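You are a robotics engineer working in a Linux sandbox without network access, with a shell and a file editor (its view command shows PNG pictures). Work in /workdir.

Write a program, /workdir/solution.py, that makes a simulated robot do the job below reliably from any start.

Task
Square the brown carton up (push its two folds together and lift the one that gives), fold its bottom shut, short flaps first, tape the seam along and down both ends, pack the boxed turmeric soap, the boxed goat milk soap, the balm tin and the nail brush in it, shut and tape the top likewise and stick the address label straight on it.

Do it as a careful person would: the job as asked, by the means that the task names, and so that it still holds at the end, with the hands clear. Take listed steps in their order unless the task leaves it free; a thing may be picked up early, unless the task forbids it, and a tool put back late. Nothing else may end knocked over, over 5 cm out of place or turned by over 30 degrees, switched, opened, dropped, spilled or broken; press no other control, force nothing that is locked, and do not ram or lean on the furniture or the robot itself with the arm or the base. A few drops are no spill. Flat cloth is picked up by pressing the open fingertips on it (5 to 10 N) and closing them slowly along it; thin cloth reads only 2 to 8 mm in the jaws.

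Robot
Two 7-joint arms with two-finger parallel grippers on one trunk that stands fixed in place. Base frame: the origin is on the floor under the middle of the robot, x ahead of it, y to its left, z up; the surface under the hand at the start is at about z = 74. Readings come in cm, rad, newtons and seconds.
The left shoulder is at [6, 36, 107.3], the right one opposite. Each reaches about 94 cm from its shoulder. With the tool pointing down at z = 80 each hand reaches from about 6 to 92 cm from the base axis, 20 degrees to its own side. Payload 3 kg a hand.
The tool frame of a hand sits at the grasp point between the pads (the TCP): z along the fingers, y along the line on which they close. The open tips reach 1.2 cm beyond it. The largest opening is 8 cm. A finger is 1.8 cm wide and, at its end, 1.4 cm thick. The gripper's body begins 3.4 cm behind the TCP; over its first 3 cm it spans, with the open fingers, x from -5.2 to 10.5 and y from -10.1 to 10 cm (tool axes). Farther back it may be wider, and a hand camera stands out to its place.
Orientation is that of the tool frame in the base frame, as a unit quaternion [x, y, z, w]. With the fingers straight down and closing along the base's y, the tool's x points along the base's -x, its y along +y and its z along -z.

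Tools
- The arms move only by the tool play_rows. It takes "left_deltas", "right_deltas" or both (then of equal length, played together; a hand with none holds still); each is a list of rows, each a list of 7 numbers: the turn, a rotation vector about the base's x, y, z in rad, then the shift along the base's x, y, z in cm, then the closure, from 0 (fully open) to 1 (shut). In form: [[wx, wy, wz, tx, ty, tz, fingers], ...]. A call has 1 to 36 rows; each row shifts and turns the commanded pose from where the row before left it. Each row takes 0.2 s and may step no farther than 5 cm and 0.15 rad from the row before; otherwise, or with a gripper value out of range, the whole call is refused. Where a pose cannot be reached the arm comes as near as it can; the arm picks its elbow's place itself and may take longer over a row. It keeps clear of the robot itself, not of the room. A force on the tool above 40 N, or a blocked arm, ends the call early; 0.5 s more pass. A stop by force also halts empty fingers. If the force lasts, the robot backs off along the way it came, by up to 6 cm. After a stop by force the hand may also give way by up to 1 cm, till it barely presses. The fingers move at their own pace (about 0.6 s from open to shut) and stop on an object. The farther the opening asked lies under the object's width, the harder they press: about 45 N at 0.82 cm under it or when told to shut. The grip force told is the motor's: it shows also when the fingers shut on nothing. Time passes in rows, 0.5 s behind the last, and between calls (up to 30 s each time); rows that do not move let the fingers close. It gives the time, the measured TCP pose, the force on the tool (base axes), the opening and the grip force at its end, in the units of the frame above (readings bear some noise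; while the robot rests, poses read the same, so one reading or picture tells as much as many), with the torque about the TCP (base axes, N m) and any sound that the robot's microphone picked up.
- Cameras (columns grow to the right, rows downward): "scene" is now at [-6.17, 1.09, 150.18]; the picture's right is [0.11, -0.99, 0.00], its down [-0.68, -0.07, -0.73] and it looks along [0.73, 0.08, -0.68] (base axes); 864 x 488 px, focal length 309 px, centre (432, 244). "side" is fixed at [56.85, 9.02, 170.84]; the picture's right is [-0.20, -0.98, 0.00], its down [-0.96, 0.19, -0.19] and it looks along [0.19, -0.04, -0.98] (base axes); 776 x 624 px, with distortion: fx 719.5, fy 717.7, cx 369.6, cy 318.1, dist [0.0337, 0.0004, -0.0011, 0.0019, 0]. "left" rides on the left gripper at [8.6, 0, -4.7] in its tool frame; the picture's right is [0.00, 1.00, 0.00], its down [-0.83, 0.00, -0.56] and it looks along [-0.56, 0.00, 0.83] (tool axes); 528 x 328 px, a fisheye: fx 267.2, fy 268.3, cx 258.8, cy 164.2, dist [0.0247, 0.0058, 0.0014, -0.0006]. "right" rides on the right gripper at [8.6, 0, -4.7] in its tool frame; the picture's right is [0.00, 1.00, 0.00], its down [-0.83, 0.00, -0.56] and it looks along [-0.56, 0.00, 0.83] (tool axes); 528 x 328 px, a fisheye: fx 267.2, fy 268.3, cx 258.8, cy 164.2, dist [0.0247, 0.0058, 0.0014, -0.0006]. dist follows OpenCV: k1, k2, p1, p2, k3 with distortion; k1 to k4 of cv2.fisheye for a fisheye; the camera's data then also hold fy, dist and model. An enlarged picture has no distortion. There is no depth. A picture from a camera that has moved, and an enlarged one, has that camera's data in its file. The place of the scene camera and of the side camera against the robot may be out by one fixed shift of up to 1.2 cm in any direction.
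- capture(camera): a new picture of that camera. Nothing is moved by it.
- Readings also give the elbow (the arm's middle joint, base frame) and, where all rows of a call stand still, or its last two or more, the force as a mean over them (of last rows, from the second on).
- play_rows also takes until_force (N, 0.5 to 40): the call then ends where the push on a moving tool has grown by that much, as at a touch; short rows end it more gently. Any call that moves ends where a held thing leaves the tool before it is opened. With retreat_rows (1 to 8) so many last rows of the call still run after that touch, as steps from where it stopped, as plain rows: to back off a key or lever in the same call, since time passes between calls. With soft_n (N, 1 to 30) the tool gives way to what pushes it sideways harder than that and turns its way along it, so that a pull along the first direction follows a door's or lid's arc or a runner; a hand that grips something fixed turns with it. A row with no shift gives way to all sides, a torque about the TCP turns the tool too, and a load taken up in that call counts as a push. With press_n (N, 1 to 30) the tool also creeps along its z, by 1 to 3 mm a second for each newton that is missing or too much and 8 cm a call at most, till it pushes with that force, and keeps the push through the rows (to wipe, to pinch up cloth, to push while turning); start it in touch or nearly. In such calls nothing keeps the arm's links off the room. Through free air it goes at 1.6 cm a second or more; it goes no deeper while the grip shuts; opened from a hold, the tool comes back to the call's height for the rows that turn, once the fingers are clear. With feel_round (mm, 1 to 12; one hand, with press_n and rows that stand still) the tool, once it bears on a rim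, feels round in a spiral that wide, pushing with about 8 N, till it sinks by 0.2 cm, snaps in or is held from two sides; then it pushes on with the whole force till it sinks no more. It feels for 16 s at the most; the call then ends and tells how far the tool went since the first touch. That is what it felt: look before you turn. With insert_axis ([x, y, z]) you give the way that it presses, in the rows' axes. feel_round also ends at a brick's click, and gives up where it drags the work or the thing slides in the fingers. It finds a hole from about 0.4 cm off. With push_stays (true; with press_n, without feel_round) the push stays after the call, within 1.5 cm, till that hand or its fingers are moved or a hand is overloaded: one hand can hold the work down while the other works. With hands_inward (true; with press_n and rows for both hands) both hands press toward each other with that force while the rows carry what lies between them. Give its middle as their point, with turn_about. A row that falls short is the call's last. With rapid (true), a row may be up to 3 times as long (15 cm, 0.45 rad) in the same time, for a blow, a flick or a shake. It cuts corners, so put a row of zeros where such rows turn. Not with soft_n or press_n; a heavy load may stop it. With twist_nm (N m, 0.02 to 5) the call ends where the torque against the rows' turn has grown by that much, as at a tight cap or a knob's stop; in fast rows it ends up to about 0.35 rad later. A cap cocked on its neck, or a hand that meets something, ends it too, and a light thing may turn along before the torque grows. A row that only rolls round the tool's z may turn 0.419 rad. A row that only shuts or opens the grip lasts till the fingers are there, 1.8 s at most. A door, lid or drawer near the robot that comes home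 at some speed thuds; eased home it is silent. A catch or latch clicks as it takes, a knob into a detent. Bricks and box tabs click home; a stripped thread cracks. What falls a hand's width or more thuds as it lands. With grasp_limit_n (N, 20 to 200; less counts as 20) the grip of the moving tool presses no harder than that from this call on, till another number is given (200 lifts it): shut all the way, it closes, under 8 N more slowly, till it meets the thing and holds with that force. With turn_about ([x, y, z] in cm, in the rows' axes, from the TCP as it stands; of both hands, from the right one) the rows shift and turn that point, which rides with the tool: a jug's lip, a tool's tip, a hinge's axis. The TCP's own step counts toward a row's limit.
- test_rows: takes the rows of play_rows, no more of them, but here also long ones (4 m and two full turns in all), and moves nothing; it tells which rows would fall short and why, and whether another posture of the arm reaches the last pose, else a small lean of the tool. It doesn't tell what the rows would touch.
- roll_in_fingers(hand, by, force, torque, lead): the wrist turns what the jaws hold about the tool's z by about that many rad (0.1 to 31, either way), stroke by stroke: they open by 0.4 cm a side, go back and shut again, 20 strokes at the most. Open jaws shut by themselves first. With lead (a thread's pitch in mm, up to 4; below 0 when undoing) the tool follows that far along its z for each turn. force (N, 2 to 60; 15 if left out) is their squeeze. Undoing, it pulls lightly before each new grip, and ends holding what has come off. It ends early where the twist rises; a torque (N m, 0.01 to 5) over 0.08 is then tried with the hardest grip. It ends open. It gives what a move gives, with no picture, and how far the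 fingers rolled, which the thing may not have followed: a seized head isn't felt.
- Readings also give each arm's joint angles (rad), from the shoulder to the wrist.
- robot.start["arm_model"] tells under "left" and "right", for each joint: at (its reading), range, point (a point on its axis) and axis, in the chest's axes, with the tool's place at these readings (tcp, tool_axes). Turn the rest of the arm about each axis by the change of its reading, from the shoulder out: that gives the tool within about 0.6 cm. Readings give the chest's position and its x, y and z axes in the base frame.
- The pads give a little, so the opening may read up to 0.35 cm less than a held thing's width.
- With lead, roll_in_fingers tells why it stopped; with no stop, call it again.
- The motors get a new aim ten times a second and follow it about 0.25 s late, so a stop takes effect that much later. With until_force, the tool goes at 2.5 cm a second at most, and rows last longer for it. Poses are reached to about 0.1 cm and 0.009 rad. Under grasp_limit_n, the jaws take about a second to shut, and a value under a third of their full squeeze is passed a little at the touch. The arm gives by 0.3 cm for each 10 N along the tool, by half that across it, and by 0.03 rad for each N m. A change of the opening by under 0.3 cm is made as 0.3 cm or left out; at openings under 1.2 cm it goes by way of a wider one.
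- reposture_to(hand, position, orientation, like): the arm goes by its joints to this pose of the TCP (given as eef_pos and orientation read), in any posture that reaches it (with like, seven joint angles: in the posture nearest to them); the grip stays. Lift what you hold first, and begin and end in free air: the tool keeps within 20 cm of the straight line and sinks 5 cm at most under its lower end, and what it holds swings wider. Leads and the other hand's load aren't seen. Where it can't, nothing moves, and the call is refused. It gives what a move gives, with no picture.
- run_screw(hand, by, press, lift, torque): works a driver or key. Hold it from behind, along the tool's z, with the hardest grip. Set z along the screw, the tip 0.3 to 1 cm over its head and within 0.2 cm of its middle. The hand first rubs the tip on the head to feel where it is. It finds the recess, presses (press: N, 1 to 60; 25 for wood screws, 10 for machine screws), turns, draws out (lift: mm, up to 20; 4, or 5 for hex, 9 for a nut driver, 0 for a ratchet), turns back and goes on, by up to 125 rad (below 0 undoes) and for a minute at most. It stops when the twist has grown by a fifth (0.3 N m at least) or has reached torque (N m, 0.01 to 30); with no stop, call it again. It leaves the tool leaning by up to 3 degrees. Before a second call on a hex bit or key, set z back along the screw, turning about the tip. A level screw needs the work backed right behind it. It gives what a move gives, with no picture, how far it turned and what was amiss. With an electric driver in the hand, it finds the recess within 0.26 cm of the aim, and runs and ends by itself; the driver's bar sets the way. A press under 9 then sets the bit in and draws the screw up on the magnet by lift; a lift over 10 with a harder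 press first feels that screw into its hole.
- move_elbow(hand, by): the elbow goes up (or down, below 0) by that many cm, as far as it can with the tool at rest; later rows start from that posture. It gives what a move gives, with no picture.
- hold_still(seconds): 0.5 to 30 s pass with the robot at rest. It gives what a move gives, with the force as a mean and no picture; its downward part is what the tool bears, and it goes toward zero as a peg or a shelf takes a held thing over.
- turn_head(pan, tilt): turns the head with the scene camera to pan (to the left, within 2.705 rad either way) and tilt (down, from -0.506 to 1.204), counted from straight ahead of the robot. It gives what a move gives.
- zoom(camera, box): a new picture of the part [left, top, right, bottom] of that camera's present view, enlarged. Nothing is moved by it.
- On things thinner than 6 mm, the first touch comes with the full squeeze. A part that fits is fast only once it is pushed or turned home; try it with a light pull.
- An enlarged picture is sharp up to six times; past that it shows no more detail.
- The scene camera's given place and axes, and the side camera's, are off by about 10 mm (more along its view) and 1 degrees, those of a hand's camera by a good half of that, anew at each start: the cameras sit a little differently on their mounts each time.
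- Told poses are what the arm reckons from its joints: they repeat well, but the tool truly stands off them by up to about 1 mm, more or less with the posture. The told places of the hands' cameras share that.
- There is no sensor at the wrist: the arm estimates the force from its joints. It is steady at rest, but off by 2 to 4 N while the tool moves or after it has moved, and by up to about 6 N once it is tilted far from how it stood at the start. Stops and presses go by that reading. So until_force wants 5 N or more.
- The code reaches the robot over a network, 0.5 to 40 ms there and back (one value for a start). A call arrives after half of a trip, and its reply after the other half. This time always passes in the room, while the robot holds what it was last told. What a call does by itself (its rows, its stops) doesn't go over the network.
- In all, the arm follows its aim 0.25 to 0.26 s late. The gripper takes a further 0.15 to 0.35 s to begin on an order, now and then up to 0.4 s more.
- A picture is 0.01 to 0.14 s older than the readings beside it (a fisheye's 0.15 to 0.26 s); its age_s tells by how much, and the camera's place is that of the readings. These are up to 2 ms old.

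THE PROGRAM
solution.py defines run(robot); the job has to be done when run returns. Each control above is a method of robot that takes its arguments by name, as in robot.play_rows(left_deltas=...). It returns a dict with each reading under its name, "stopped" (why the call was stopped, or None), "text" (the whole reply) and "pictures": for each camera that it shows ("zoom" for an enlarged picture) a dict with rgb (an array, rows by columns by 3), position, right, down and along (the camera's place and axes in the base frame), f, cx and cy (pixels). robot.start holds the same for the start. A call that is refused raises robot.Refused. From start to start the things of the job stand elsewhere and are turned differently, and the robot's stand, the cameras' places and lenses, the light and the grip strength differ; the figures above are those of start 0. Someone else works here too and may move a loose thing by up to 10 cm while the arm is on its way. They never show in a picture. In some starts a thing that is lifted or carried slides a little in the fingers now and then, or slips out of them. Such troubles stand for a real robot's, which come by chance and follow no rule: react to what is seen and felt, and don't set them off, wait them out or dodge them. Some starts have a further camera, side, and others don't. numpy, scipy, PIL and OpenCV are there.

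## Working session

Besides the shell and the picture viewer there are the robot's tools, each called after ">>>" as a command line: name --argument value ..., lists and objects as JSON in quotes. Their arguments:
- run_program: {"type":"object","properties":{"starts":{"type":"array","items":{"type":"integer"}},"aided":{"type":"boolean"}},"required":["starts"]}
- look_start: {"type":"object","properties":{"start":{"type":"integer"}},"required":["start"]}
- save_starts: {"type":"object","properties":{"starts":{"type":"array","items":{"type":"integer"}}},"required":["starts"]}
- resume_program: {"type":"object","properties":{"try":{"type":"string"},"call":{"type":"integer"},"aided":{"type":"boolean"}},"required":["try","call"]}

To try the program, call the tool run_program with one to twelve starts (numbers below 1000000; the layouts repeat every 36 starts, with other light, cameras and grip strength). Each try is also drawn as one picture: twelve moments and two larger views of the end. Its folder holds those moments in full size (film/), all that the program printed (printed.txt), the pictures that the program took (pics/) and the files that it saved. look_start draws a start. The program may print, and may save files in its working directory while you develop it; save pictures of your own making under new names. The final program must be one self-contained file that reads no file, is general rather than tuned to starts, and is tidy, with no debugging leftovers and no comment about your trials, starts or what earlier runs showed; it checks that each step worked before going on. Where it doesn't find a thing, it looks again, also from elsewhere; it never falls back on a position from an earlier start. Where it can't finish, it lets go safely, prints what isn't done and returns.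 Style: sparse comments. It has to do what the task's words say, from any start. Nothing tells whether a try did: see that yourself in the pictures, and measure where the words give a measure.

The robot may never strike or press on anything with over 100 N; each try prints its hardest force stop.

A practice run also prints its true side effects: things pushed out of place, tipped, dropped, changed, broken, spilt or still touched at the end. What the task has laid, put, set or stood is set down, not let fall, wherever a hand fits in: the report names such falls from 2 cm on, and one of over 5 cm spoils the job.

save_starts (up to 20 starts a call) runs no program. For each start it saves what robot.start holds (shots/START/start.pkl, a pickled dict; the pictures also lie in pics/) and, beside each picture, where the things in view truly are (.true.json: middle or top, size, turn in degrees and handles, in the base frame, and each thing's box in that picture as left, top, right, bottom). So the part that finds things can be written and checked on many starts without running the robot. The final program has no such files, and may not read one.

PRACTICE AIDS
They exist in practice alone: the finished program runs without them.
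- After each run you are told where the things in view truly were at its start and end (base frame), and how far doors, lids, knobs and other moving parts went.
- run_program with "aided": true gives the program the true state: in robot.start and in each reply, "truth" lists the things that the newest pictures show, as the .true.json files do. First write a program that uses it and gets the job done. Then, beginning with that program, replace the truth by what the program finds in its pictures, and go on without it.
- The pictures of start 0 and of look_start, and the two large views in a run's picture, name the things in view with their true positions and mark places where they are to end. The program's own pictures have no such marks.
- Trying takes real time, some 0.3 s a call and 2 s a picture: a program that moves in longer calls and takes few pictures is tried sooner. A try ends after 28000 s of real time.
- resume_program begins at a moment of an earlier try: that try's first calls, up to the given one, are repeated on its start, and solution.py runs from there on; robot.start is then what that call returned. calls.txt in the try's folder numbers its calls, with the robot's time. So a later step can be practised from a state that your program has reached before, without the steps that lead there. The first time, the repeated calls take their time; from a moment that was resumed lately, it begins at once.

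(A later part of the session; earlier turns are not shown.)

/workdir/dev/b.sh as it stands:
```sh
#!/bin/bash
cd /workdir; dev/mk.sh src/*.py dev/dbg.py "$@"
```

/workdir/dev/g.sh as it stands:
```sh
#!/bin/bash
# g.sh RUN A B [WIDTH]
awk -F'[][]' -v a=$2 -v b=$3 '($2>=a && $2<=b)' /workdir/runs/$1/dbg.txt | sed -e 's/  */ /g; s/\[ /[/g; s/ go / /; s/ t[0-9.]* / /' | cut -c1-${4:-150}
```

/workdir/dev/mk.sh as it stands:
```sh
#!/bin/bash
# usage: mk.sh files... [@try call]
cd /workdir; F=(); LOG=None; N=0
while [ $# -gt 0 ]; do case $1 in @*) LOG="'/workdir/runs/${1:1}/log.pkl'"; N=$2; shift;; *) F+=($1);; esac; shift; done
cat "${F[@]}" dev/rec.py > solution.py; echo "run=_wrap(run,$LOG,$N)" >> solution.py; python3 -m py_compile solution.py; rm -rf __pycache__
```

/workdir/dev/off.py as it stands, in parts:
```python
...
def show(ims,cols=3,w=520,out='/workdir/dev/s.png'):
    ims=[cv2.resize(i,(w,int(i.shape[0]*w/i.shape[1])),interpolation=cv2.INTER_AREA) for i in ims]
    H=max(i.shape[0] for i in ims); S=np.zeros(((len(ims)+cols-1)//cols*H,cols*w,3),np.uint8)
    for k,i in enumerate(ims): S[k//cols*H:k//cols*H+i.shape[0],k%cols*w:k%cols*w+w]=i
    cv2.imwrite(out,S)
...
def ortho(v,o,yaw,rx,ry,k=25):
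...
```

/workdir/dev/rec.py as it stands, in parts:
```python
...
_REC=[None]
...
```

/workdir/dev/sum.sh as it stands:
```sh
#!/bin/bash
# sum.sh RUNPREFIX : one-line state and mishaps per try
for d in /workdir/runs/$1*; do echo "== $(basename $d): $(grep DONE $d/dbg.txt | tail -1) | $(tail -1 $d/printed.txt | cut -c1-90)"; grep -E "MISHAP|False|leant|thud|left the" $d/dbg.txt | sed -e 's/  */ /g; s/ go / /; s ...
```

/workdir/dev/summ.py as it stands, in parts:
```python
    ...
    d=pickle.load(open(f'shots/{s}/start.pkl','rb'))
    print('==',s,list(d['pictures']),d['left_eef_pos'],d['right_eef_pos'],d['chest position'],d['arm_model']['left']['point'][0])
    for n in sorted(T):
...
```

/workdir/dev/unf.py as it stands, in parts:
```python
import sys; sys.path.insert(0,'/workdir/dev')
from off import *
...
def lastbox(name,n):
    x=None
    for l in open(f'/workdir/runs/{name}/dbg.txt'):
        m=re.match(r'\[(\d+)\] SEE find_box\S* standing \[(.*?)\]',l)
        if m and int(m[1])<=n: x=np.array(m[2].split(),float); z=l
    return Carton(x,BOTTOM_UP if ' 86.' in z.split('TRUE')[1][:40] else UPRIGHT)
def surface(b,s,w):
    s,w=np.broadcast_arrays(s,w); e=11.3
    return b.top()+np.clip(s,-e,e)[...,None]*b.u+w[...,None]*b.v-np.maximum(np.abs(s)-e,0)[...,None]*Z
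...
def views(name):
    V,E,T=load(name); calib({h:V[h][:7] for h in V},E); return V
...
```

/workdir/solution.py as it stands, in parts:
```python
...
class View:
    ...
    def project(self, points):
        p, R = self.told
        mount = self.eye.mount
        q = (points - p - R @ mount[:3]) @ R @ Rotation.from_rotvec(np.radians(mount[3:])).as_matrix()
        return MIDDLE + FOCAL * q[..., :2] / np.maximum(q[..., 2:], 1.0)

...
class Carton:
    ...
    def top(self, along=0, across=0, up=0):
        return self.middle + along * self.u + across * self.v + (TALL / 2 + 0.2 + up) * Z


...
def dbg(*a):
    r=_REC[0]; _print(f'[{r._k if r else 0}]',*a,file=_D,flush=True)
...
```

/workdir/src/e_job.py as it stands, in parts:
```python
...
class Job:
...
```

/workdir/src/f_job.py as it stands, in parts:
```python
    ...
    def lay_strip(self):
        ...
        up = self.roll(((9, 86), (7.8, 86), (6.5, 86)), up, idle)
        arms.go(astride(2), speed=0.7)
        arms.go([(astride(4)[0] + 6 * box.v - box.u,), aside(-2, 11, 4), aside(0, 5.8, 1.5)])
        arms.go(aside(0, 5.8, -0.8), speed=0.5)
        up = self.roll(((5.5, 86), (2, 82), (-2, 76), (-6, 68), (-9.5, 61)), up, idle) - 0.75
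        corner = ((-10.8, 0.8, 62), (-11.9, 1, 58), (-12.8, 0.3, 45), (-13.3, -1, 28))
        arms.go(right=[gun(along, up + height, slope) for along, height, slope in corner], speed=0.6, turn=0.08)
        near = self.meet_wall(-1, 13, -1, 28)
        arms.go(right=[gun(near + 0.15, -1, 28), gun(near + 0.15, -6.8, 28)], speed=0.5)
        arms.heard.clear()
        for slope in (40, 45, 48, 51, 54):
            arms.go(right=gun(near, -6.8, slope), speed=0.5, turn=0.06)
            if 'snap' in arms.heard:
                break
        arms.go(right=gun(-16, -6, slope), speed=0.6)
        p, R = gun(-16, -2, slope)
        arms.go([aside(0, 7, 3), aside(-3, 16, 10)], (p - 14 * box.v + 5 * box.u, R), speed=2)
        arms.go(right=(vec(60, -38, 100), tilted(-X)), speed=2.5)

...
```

```bash
cd /workdir; dev/sum.sh 070 170 6; grep -h -E "held_|label \[" runs/070_*/dbg.txt | sed -e 's/  */ /g' | cut -c1-130; for r in 21 26 3; do grep -E "snap" runs/070_start$r/dbg.txt | sed -e 's/  */ /g; s/ r \[.*F/ F/' | cut -c1-100; done; grep -n "for slope in (40" -A1 solution.py | head -3
cat > dev/ends.py <<'E'
import sys,glob; sys.path.insert(0,'/workdir/dev')
from unf import *
def strip(b,views,k=7):
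    s=np.arange(-21.5,21.5,1/k); out=[]
    for v,m in zip(views,(s<-11.3,np.abs(s)<=11.3,s>11.3)):
        P=surface(b,s[m][None],np.arange(8,-8,-1/k)[:,None]); uv=v.project(P).astype(np.float32)
        out.append(cv2.remap(v.rgb[:,:,::-1].astype(np.uint8),uv[...,0],uv[...,1],cv2.INTER_CUBIC))
    return np.hstack(out)
ims=[]
for d in sorted(glob.glob(f'/workdir/runs/{sys.argv[1]}*')):
    name=d.split('/')[-1]; V=views(name); A=sorted(V['left']+V['right'],key=lambda v:v.n)
    T=sorted({int(l[1:l.index(']')]) for l in open(d+'/dbg.txt') if 'DONE tape' in l}); row=[]
    for n in T[:2]:
        r=[v for v in V['right'] if v.n<=n]; l=[v for v in V['left'] if v.n<=n]
        k=max(i for i,v in enumerate(l) if v.reply['left_eef_pos'][0]<52); far=[v for v in r if v.n==l[k].n+1][0]
        row.append(strip(lastbox(name,n),(l[k],r[-1],far)))
    if len(T)>1:
        b=lastbox(name,9999); row.append(ortho(V['left'][-1],b.top(),b.x[2],(-21.5,21.5),(-7,9),7))
    row+=[np.zeros((112,301,3),np.uint8)]*(3-len(row))
    cv2.putText(row[0],name[9:],(3,14),0,.5,(0,255,255),1); ims+=row
show(ims,3,301)
E
python3 dev/ends.py 070
```

```text
== 070_start21: [555] DONE check_label 894.3 | [555] The carton is packed, taped and labelled.
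== 070_start26: [564] DONE check_label 934.0 | [564] The carton is packed, taped and labelled.
== 070_start3: [551] DONE check_label 885.3 | [551] The carton is packed, taped and labelled.
[163] SEE held_gun [ 0.08 -0.04 0.87] 0.81 | TRUE [ 5.24 -0.06 -0. ] [-4.06 1.67 0.08] 75.0 91
[274] SEE find_label:1215 label [87.82 22.97 -4.63 81.53] 1.02 | TRUE [87.8, 22.9, 81.5] yaw -95.0 tilt 0 
[448] SEE held_gun [0. 0.03 0.4 ] 0.81 | TRUE [ 5.12 -0.07 0.1 ] [-4.18 1.69 0.1 ] 69.0 90
[515] SEE find_label:1215 label [87.8 23.05 -4.47 81.55] 1.02 | TRUE [87.8, 22.9, 81.5] yaw -95.0 tilt 0 
[531] SEE held_label [-0.05 0.65 0.62 -8.23] 0.82 | TRUE [0.26 0.89 5.47] [0.26 0.89 5.47] -107.0 51
[555] SEE check_label:1276 label [ 66.15 -0.88 -16.54 84.02] 1.03 | TRUE [66.2, -1.0, 84.0] yaw -107.0 tilt 1 
[166] SEE held_gun [ 0.06 -0.15 0.94] 0.81 | TRUE [ 5.33 -0.03 -0.09] [-3.98 1.74 0.02] 30.0 91
[277] SEE find_label:1215 label [88.18 23.02 -2.82 81.53] 1.02 | TRUE [88.2, 23.1, 81.5] yaw -93.0 tilt 0 
[459] SEE held_gun [-0.27 -0.13 1.21] 0.80 | TRUE [ 4.98 -0.02 -0.01] [-4.32 1.75 0.01] 63.0 90
[525] SEE find_label:1215 label [88.14 23.12 -2.52 81.52] 0.82 | TRUE [88.2, 23.1, 81.5] yaw -93.0 tilt 0 
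[540] SEE held_label [-0.07 0.7 0.24 -8.2 ] 0.83 | TRUE [0.2 0.84 5.64] [0.2 0.84 5.64] -107.0 51
[564] SEE check_label:1276 label [ 66.69 -1.13 -17.09 84.08] 1.03 | TRUE [66.8, -1.1, 84.0] yaw -107.0 tilt 0 
[161] SEE held_gun [0.04 0.08 0.34] 0.79 | TRUE [ 5.15 -0.03 -0.01] [-4.25 1.67 0.12] 66.0 91
[273] SEE find_label:1215 label [84.87 22.27 -5.58 81.54] 1.02 | TRUE [84.8, 22.2, 81.5] yaw -96.0 tilt 0 
[449] SEE held_gun [ 0.28 -0.11 3.48] 0.81 | TRUE [ 5.35 -0.04 -0.45] [-3.95 1.78 0.12] 75.0 93
[512] SEE find_label:1215 label [84.79 22.33 -5.2 81.56] 1.02 | TRUE [84.8, 22.2, 81.5] yaw -96.0 tilt 0 
[527] SEE held_label [-0.06 0.65 0.54 -7.68] 0.75 | TRUE [0.13 0.9 5.68] [0.13 0.9 5.68] -105.0 51
[551] SEE check_label:1276 label [ 66.39 -1.05 -13.44 84.06] 1.03 | TRUE [66.4, -1.1, 84.0] yaw -104.0 tilt 0 
[207] go lay_strip:1116 t316.1 l [67.36 4.14 97.18] F[-1 -1 -5] w3.94 e38 F[-1 -6 -4] w2.21 M[0. 0.5
[484] go lay_strip:1108 t770.5 F[-5 -3 -2] w2.23 M[0.1 1. 0.6] >> heard: rip, snap, rip
[491] go lay_strip:1116 t780.7 l [67.23 1.92 87.9 ] F[ 0 1 -3] w4.05 e34 F[ 0 -5 -4] w2.21 M[0.1 0.4
[208] go lay_strip:1116 t328.8 l [67.11 5.8 98.24] F[-1 1 1] w3.98 e39 F[-4 3 -3] w2.2 M[-0.1 0.2 -0
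[496] go lay_strip:1108 t811.5 F[-9 4 -2] w2.21 M[-0. 0.8 -0.5] >> heard: rip, snap, rip
[503] go lay_strip:1116 t822.3 l [67.79 3.53 89.68] F[-2 2 0] w3.95 e30 F[-3 5 -2] w2.21 M[-0.2 0.2 
[202] go lay_strip:1116 t314.9 l [67.16 6.37 98.3 ] F[-2 -1 1] w4.0 e38 F[-1 1 -3] w2.22 M[0.1 0.5 0
[483] go lay_strip:1108 t766.6 F[-4 1 -2] w2.22 M[0.2 1. 0.4] >> heard: rip, snap, rip
[490] go lay_strip:1116 t776.4 l [67.62 1.8 88.28] F[-1 1 -1] w3.98 e33 F[ 0 1 -4] w2.26 M[0.3 0.4 0
1110:        for slope in (40, 45, 48, 51, 54):
1111-            arms.go(right=gun(near, -6.8, slope), speed=0.5, turn=0.06)
```

View /workdir/dev/s.png

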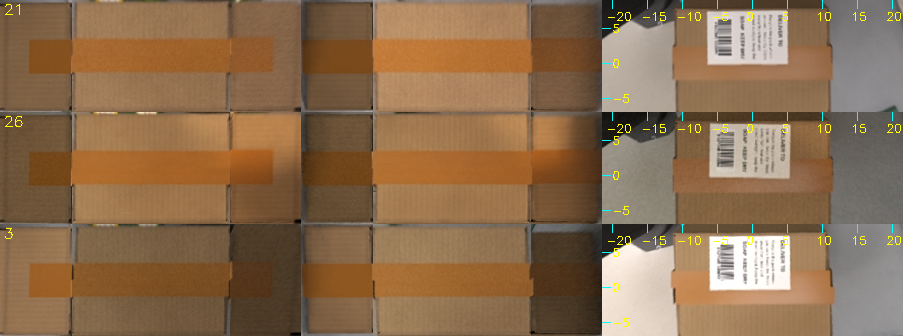

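```bash
cd /workdir; dev/g.sh 070_start26 176 207 100 | grep -v " l \[" | cut -d' ' -f1,2,4-; dev/g.sh 070_start3 194 201 100| cut -d' ' -f1,2,4-
```

```text
[176] meet_wall:1061 [81.61 -8.57 105.19] F[-1 4 -3] w2.2 M[-0.2 -0.4 -0.7]
[177] lay_strip:1093 [81.23 -8.48 108.45] F[0 1 -3] w2.21 M[-0.6 -1. -0.8] >> heard: rip, rip
[178] lay_strip:1095 [77.23 -7.14 111.17] F[-2 2 -2] w2.2 M[-0.2 -0. -0.5]
[179] lay_strip:1097 [77.21 -7.11 110.96] F[-3 4 1] w2.2 M[-0.2 -0. -0.6]
[180] lay_strip:1097 [77.26 -7.1 110.95] F[-3 3 5] w2.2 M[-0.3 0.1 -0.6] >> heard: rip
[181] roll:1070 [76. -6.76 110.97] F[-3 3 6] w2.2 M[-0.3 -0.1 -0.7] >> heard: rip
[182] roll:1070 [74.93 -6.48 110.93] F[-4 4 8] w2.2 M[-0.3 -0.1 -0.9]
[183] roll:1070 [73.68 -6.09 110.96] F[-4 2 6] w2.2 M[-0. -0. -0.7] >> heard: rip
[190] roll:1070 [72.74 -5.77 110.95] F[-3 2 7] w2.2 M[-0.2 -0.1 -0.6]
[191] roll:1070 [68.18 -4.39 111.04] F[-1 4 8] w2.2 M[-0.3 -0.1 -0.5] >> heard: rip
[192] roll:1070 [62.58 -2.67 110.98] F[-3 4 8] w2.2 M[-0.3 -0.2 -0.7] >> heard: rip
[193] roll:1070 [56.24 -0.78 110.59] F[-2 2 8] w2.2 M[-0.5 -0.3 -0.6] >> heard: rip, rip
[194] roll:1070 [50.82 0.85 109.87] F[-2 5 5] w2.18 M[-0.3 -0.5 -0.3] >> heard: rip
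[195] lay_strip:1106 [38.84 4.58 101.78] F[-3 3 -2] w2.2 M[-0.1 0.2 -0.5] >> heard: rip
[196] meet_wall:1061 [39.11 4.45 101.89] F[-4 3 -2] w2.2 M[-0.2 0.2 -0.6]
[197] meet_wall:1061 [39.39 4.41 101.82] F[-5 4 -2] w2.2 M[-0.2 0.3 -0.7]
[198] meet_wall:1061 [39.57 4.34 101.89] F[-4 4 -3] w2.2 M[-0.1 0.3 -0.7]
[199] meet_wall:1061 [39.74 4.27 101.83] F[-6 5 -2] w2.2 M[-0.1 0.6 -0.7] >> heard: rip
[200] lay_strip:1108 [39.89 4.25 96.09] F[-8 6 -2] w2.2 M[-0.1 0.7 -0.6] >> heard: rip
[201] lay_strip:1111 [42.44 3.51 98.78] F[-7 5 -3] w2.2 M[-0.2 0.5 -0.8]
[202] lay_strip:1111 [43.67 3.13 99.75] F[-6 4 -3] w2.2 M[-0.1 0.7 -0.6]
[203] lay_strip:1111 [44.43 2.92 100.34] F[-7 5 -2] w2.2 M[-0.2 0.4 -0.7]
[204] lay_strip:1111 [45.06 2.8 100.92] F[-12 5 3] w2.2 M[-0.5 0.6 -0.9]
[205] lay_strip:1111 [45.72 2.58 101.45] F[-16 7 5] w2.2 M[-0.3 0.7 -0.9]
[206] lay_strip:1114 [42.56 3.51 102.01] F[-2 3 -1] w2.2 M[-0.3 0.2 -0.5]
[194] lay_strip:1108 [39.62 4.18 96.22] F[-5 3 -2] w2.21 M[0.2 0.8 0.2] >> heard: rip
[195] lay_strip:1111 [42.22 3.49 99.03] F[-3 0 -5] w2.22 M[0.4 0.5 0. ]
[196] lay_strip:1111 [43.43 3.1 99.98] F[-4 1 -5] w2.22 M[0.2 0.6 -0.1]
[197] lay_strip:1111 [44.09 3. 100.55] F[-5 2 -1] w2.22 M[0.1 0.7 0. ]
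[198] lay_strip:1111 [44.77 2.81 101.1 ] F[-10 4 -1] w2.22 M[0.2 0.9 -0.2]
[199] lay_strip:1111 [45.6 2.6 101.65] F[-10 3 4] w2.22 M[0.1 0.9 0. ]
[200] lay_strip:1114 [42.29 3.44 102.14] F[0 -1 -3] w2.22 M[0.2 0.4 0.2]
[201] lay_strip:1116 [67.2 2.82 94.55] F[-1 1 0] w4.0 e36 r [42.84 -5.92 104.67] F[1 0 -4] w2.22 M
```

```bash
cd /workdir; python3 - <<'E'
s=open('src/f_job.py').read()
s=s.replace("gun(near + 0.15, -6.8, 28)","gun(near + 0.15, -5.6, 28)").replace("for slope in (40, 45, 48, 51, 54):","for slope in (42, 47, 51, 54, 57, 60):").replace("gun(near, -6.8, slope)","gun(near + 0.15, -5.6, slope)").replace("gun(-16, -6, slope)","gun(-16, -5, slope)")
open('src/f_job.py','w').write(s)
E
cat > dev/stop.py <<'E'
_at=Job.attempt
class _End(BaseException): pass
def _at2(self,step):
    _at(self,step)
    if step.__name__==_STOP and not _REC[0].replaying: raise _End
Job.attempt=_at2
_run=run
def run(robot):
    try: _run(robot)
    except _End: pass
E
echo "_STOP='tape'" > dev/st.py; dev/b.sh dev/st.py dev/stop.py @070_start26 199
```

```text
(no output)
```

>>> resume_program --try "070_start26" --call 199 --aided true

```text
start 26: the program ran to its end; ended at 358 s after 27 calls; force stops 0; side effects: none; picture: runs/071_start26/film.png
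truly, at the start (base frame, cm): brown carton middle [68.6, -0.9, 74.2], turned -103.0 degrees; boxed turmeric soap middle [62.9, 23.7, 75.8], turned -96.0 degrees; brown carton inside top [64.5, 0.1, 81.8], turned -103.0 degrees; boxed goat milk soap middle [64.6, 35.6, 75.8], turned -91.0 degrees; balm tin middle [72.7, 21.8, 75.8], turned -98.0 degrees; nail brush middle [74.8, 33.6, 75.9], turned -104.0 degrees; address label middle [88.2, 23.1, 81.5], turned -93.0 degrees; brown carton back bottom flap middle [56.7, -13.5, 75.1], turned to 0.0 degrees (shut 90.0, open 0.0); brown carton front bottom flap middle [60.2, 1.1, 74.2], turned to 0.0 degrees (shut 90.0, open 0.0); brown carton right bottom flap middle [56.3, -17.0, 74.4], turned to -0.0 degrees (shut 90.0, open 0.0); brown carton left bottom flap middle [61.4, 4.4, 74.8], turned to 0.0 degrees (shut 90.0, open 0.0); brown carton back wall middle [65.1, -15.5, 75.1], turned to 178.0 degrees (shut 90.0, open 0.0); brown carton left wall middle [69.4, 2.5, 74.8], turned to 2.0 degrees (shut 90.0, open 0.0); brown carton back top flap middle [73.5, -17.5, 75.1], turned to 0.0 degrees (shut 90.0, open 0.0); goods mat middle [68.9, 28.9, 74.2], turned -98.0 degrees; brown carton front top flap middle [77.0, -2.9, 74.2], turned to 0.0 degrees (shut 90.0, open 0.0)
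truly, at the end (base frame, cm): brown carton middle [67.9, 3.7, 86.4], turned 163.0 degrees; boxed turmeric soap middle [62.9, 23.7, 75.8], turned -96.0 degrees; brown carton inside top [65.7, -3.7, 90.6], turned 163.0 degrees; boxed goat milk soap middle [64.6, 35.6, 75.8], turned -91.0 degrees; balm tin middle [72.7, 21.8, 75.8], turned -98.0 degrees; nail brush middle [74.8, 33.6, 75.9], turned -104.0 degrees; address label middle [88.2, 23.1, 81.5], turned -93.0 degrees; brown carton front bottom flap middle [66.8, 0.0, 91.2], turned to 90.5 degrees (shut 90.0, open 0.0); brown carton back bottom flap middle [64.4, -7.3, 91.2], turned to 90.4 degrees (shut 90.0, open 0.0); brown carton right bottom flap middle [58.5, -1.5, 90.6], turned to 92.8 degrees (shut 90.0, open 0.0); brown carton left bottom flap middle [72.7, -5.8, 90.6], turned to 93.7 degrees (shut 90.0, open 0.0); brown carton back wall middle [63.3, -11.0, 86.4], turned to 90.7 degrees (shut 90.0, open 0.0); brown carton right wall middle [54.9, -0.4, 86.4], turned to 89.3 degrees (shut 90.0, open 0.0); brown carton left wall middle [76.3, -6.9, 86.4], turned to 89.3 degrees (shut 90.0, open 0.0); brown carton back top flap middle [63.3, -11.0, 77.8], turned to 0.4 degrees (shut 90.0, open 0.0); brown carton front top flap middle [67.9, 3.5, 77.8], turned to 1.9 degrees (shut 90.0, open 0.0)
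truly, parts that move: brown carton back bottom flap turns from 90 (shut) to 0 (open) degrees: 0 at the start, -1.9 to 90.5 on the way, 90.4 at the end; brown carton front bottom flap turns from 90 (shut) to 0 (open) degrees: 0 at the start, 0 to 90.5 on the way, 90.5 at the end; brown carton right bottom flap turns from 90 (shut) to 0 (open) degrees: -0 at the start, -0.5 to 157.9 on the way, 92.8 at the end; brown carton left bottom flap turns from 90 (shut) to 0 (open) degrees: 0 at the start, 0 to 159.2 on the way, 93.7 at the end; brown carton back wall turns from 90 (shut) to 0 (open) degrees: 178 at the start, 45 to 178 on the way, 90.7 at the end; brown carton left wall turns from 90 (shut) to 0 (open) degrees: 2 at the start, 2 to 135 on the way, 89.3 at the end; brown carton back top flap turns from 90 (shut) to 0 (open) degrees: 0 at the start, -0.6 to 1.2 on the way, 0.4 at the end; brown carton front top flap turns from 90 (shut) to 0 (open) degrees: 0 at the start, 0 to 2 on the way, 1.9 at the end
```

```bash
cd /workdir; dev/g.sh 071_start26 199 211 130 | cut -d' ' -f1,2,4-; grep TAPED runs/071_start26/dbg.txt
```

```text
[199] meet_wall:1061 [39.74 4.27 101.83] F[-6 5 -2] w2.2 M[-0.1 0.6 -0.7] >> heard: rip
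[200] lay_strip:1108 [39.87 4.25 97.28] F[-9 6 -1] w2.2 M[-0.3 0.8 -0.6] >> heard: rip
[201] lay_strip:1111 [43.09 3.29 100.41] F[-8 5 -3] w2.2 M[-0.1 0.6 -0.8]
[202] lay_strip:1111 [44.35 2.94 101.41] F[-8 6 -2] w2.2 M[-0.3 0.6 -0.8]
[203] lay_strip:1111 [45.33 2.61 102.09] F[-11 6 0] w2.21 M[-0.3 0.8 -1. ] >> heard: snap
[204] lay_strip:1114 [41.72 3.69 102.65] F[-4 4 -3] w2.21 M[-0.1 0.1 -0.7]
[205] lay_strip:1116 [67.12 2.23 94.52] F[-2 2 0] w3.98 e37 r [42.22 -5.63 104.59] F[-4 5 -2] w2.2 M[-0.4 0.3 -0.7]
[206] lay_strip:1116 [67.18 4.24 97.11] F[-1 0 0] w3.98 e38 r [42.5 -11.24 105.66] F[-4 4 -1] w2.2 M[-0.3 0.2 -0.6]
[207] lay_strip:1116 [66.99 10.47 101.76] F[1 1 0] w3.98 e40 r [42.53 -11.19 105.67] F[-5 4 -3] w2.2 M[-0.1 0.2 -0.7]
[208] lay_strip:1116 [67.01 12.11 102.95] F[-2 2 1] w3.98 e41 r [42.53 -11.22 105.67] F[-5 5 -3] w2.2 M[-0.2 0.2 -0.7]
[209] lay_strip:1117 [60.18 -37.82 100.04] F[0 2 -4] w2.2 M[-0.4 0.2 -0.2]
[210] put_back:1013 [70.71 -42.39 87.51] F[-2 0 -4] w2.2
[211] put_back:1014 [70.7 -42.46 80.4 ] F[-1 3 -2] w2.2
[226] TAPED 0.0 True
[226] TAPED -11.3 True
[226] TAPED 11.3 True
```

```bash
cd /workdir; dev/b.sh
```

```text
(no output)
```

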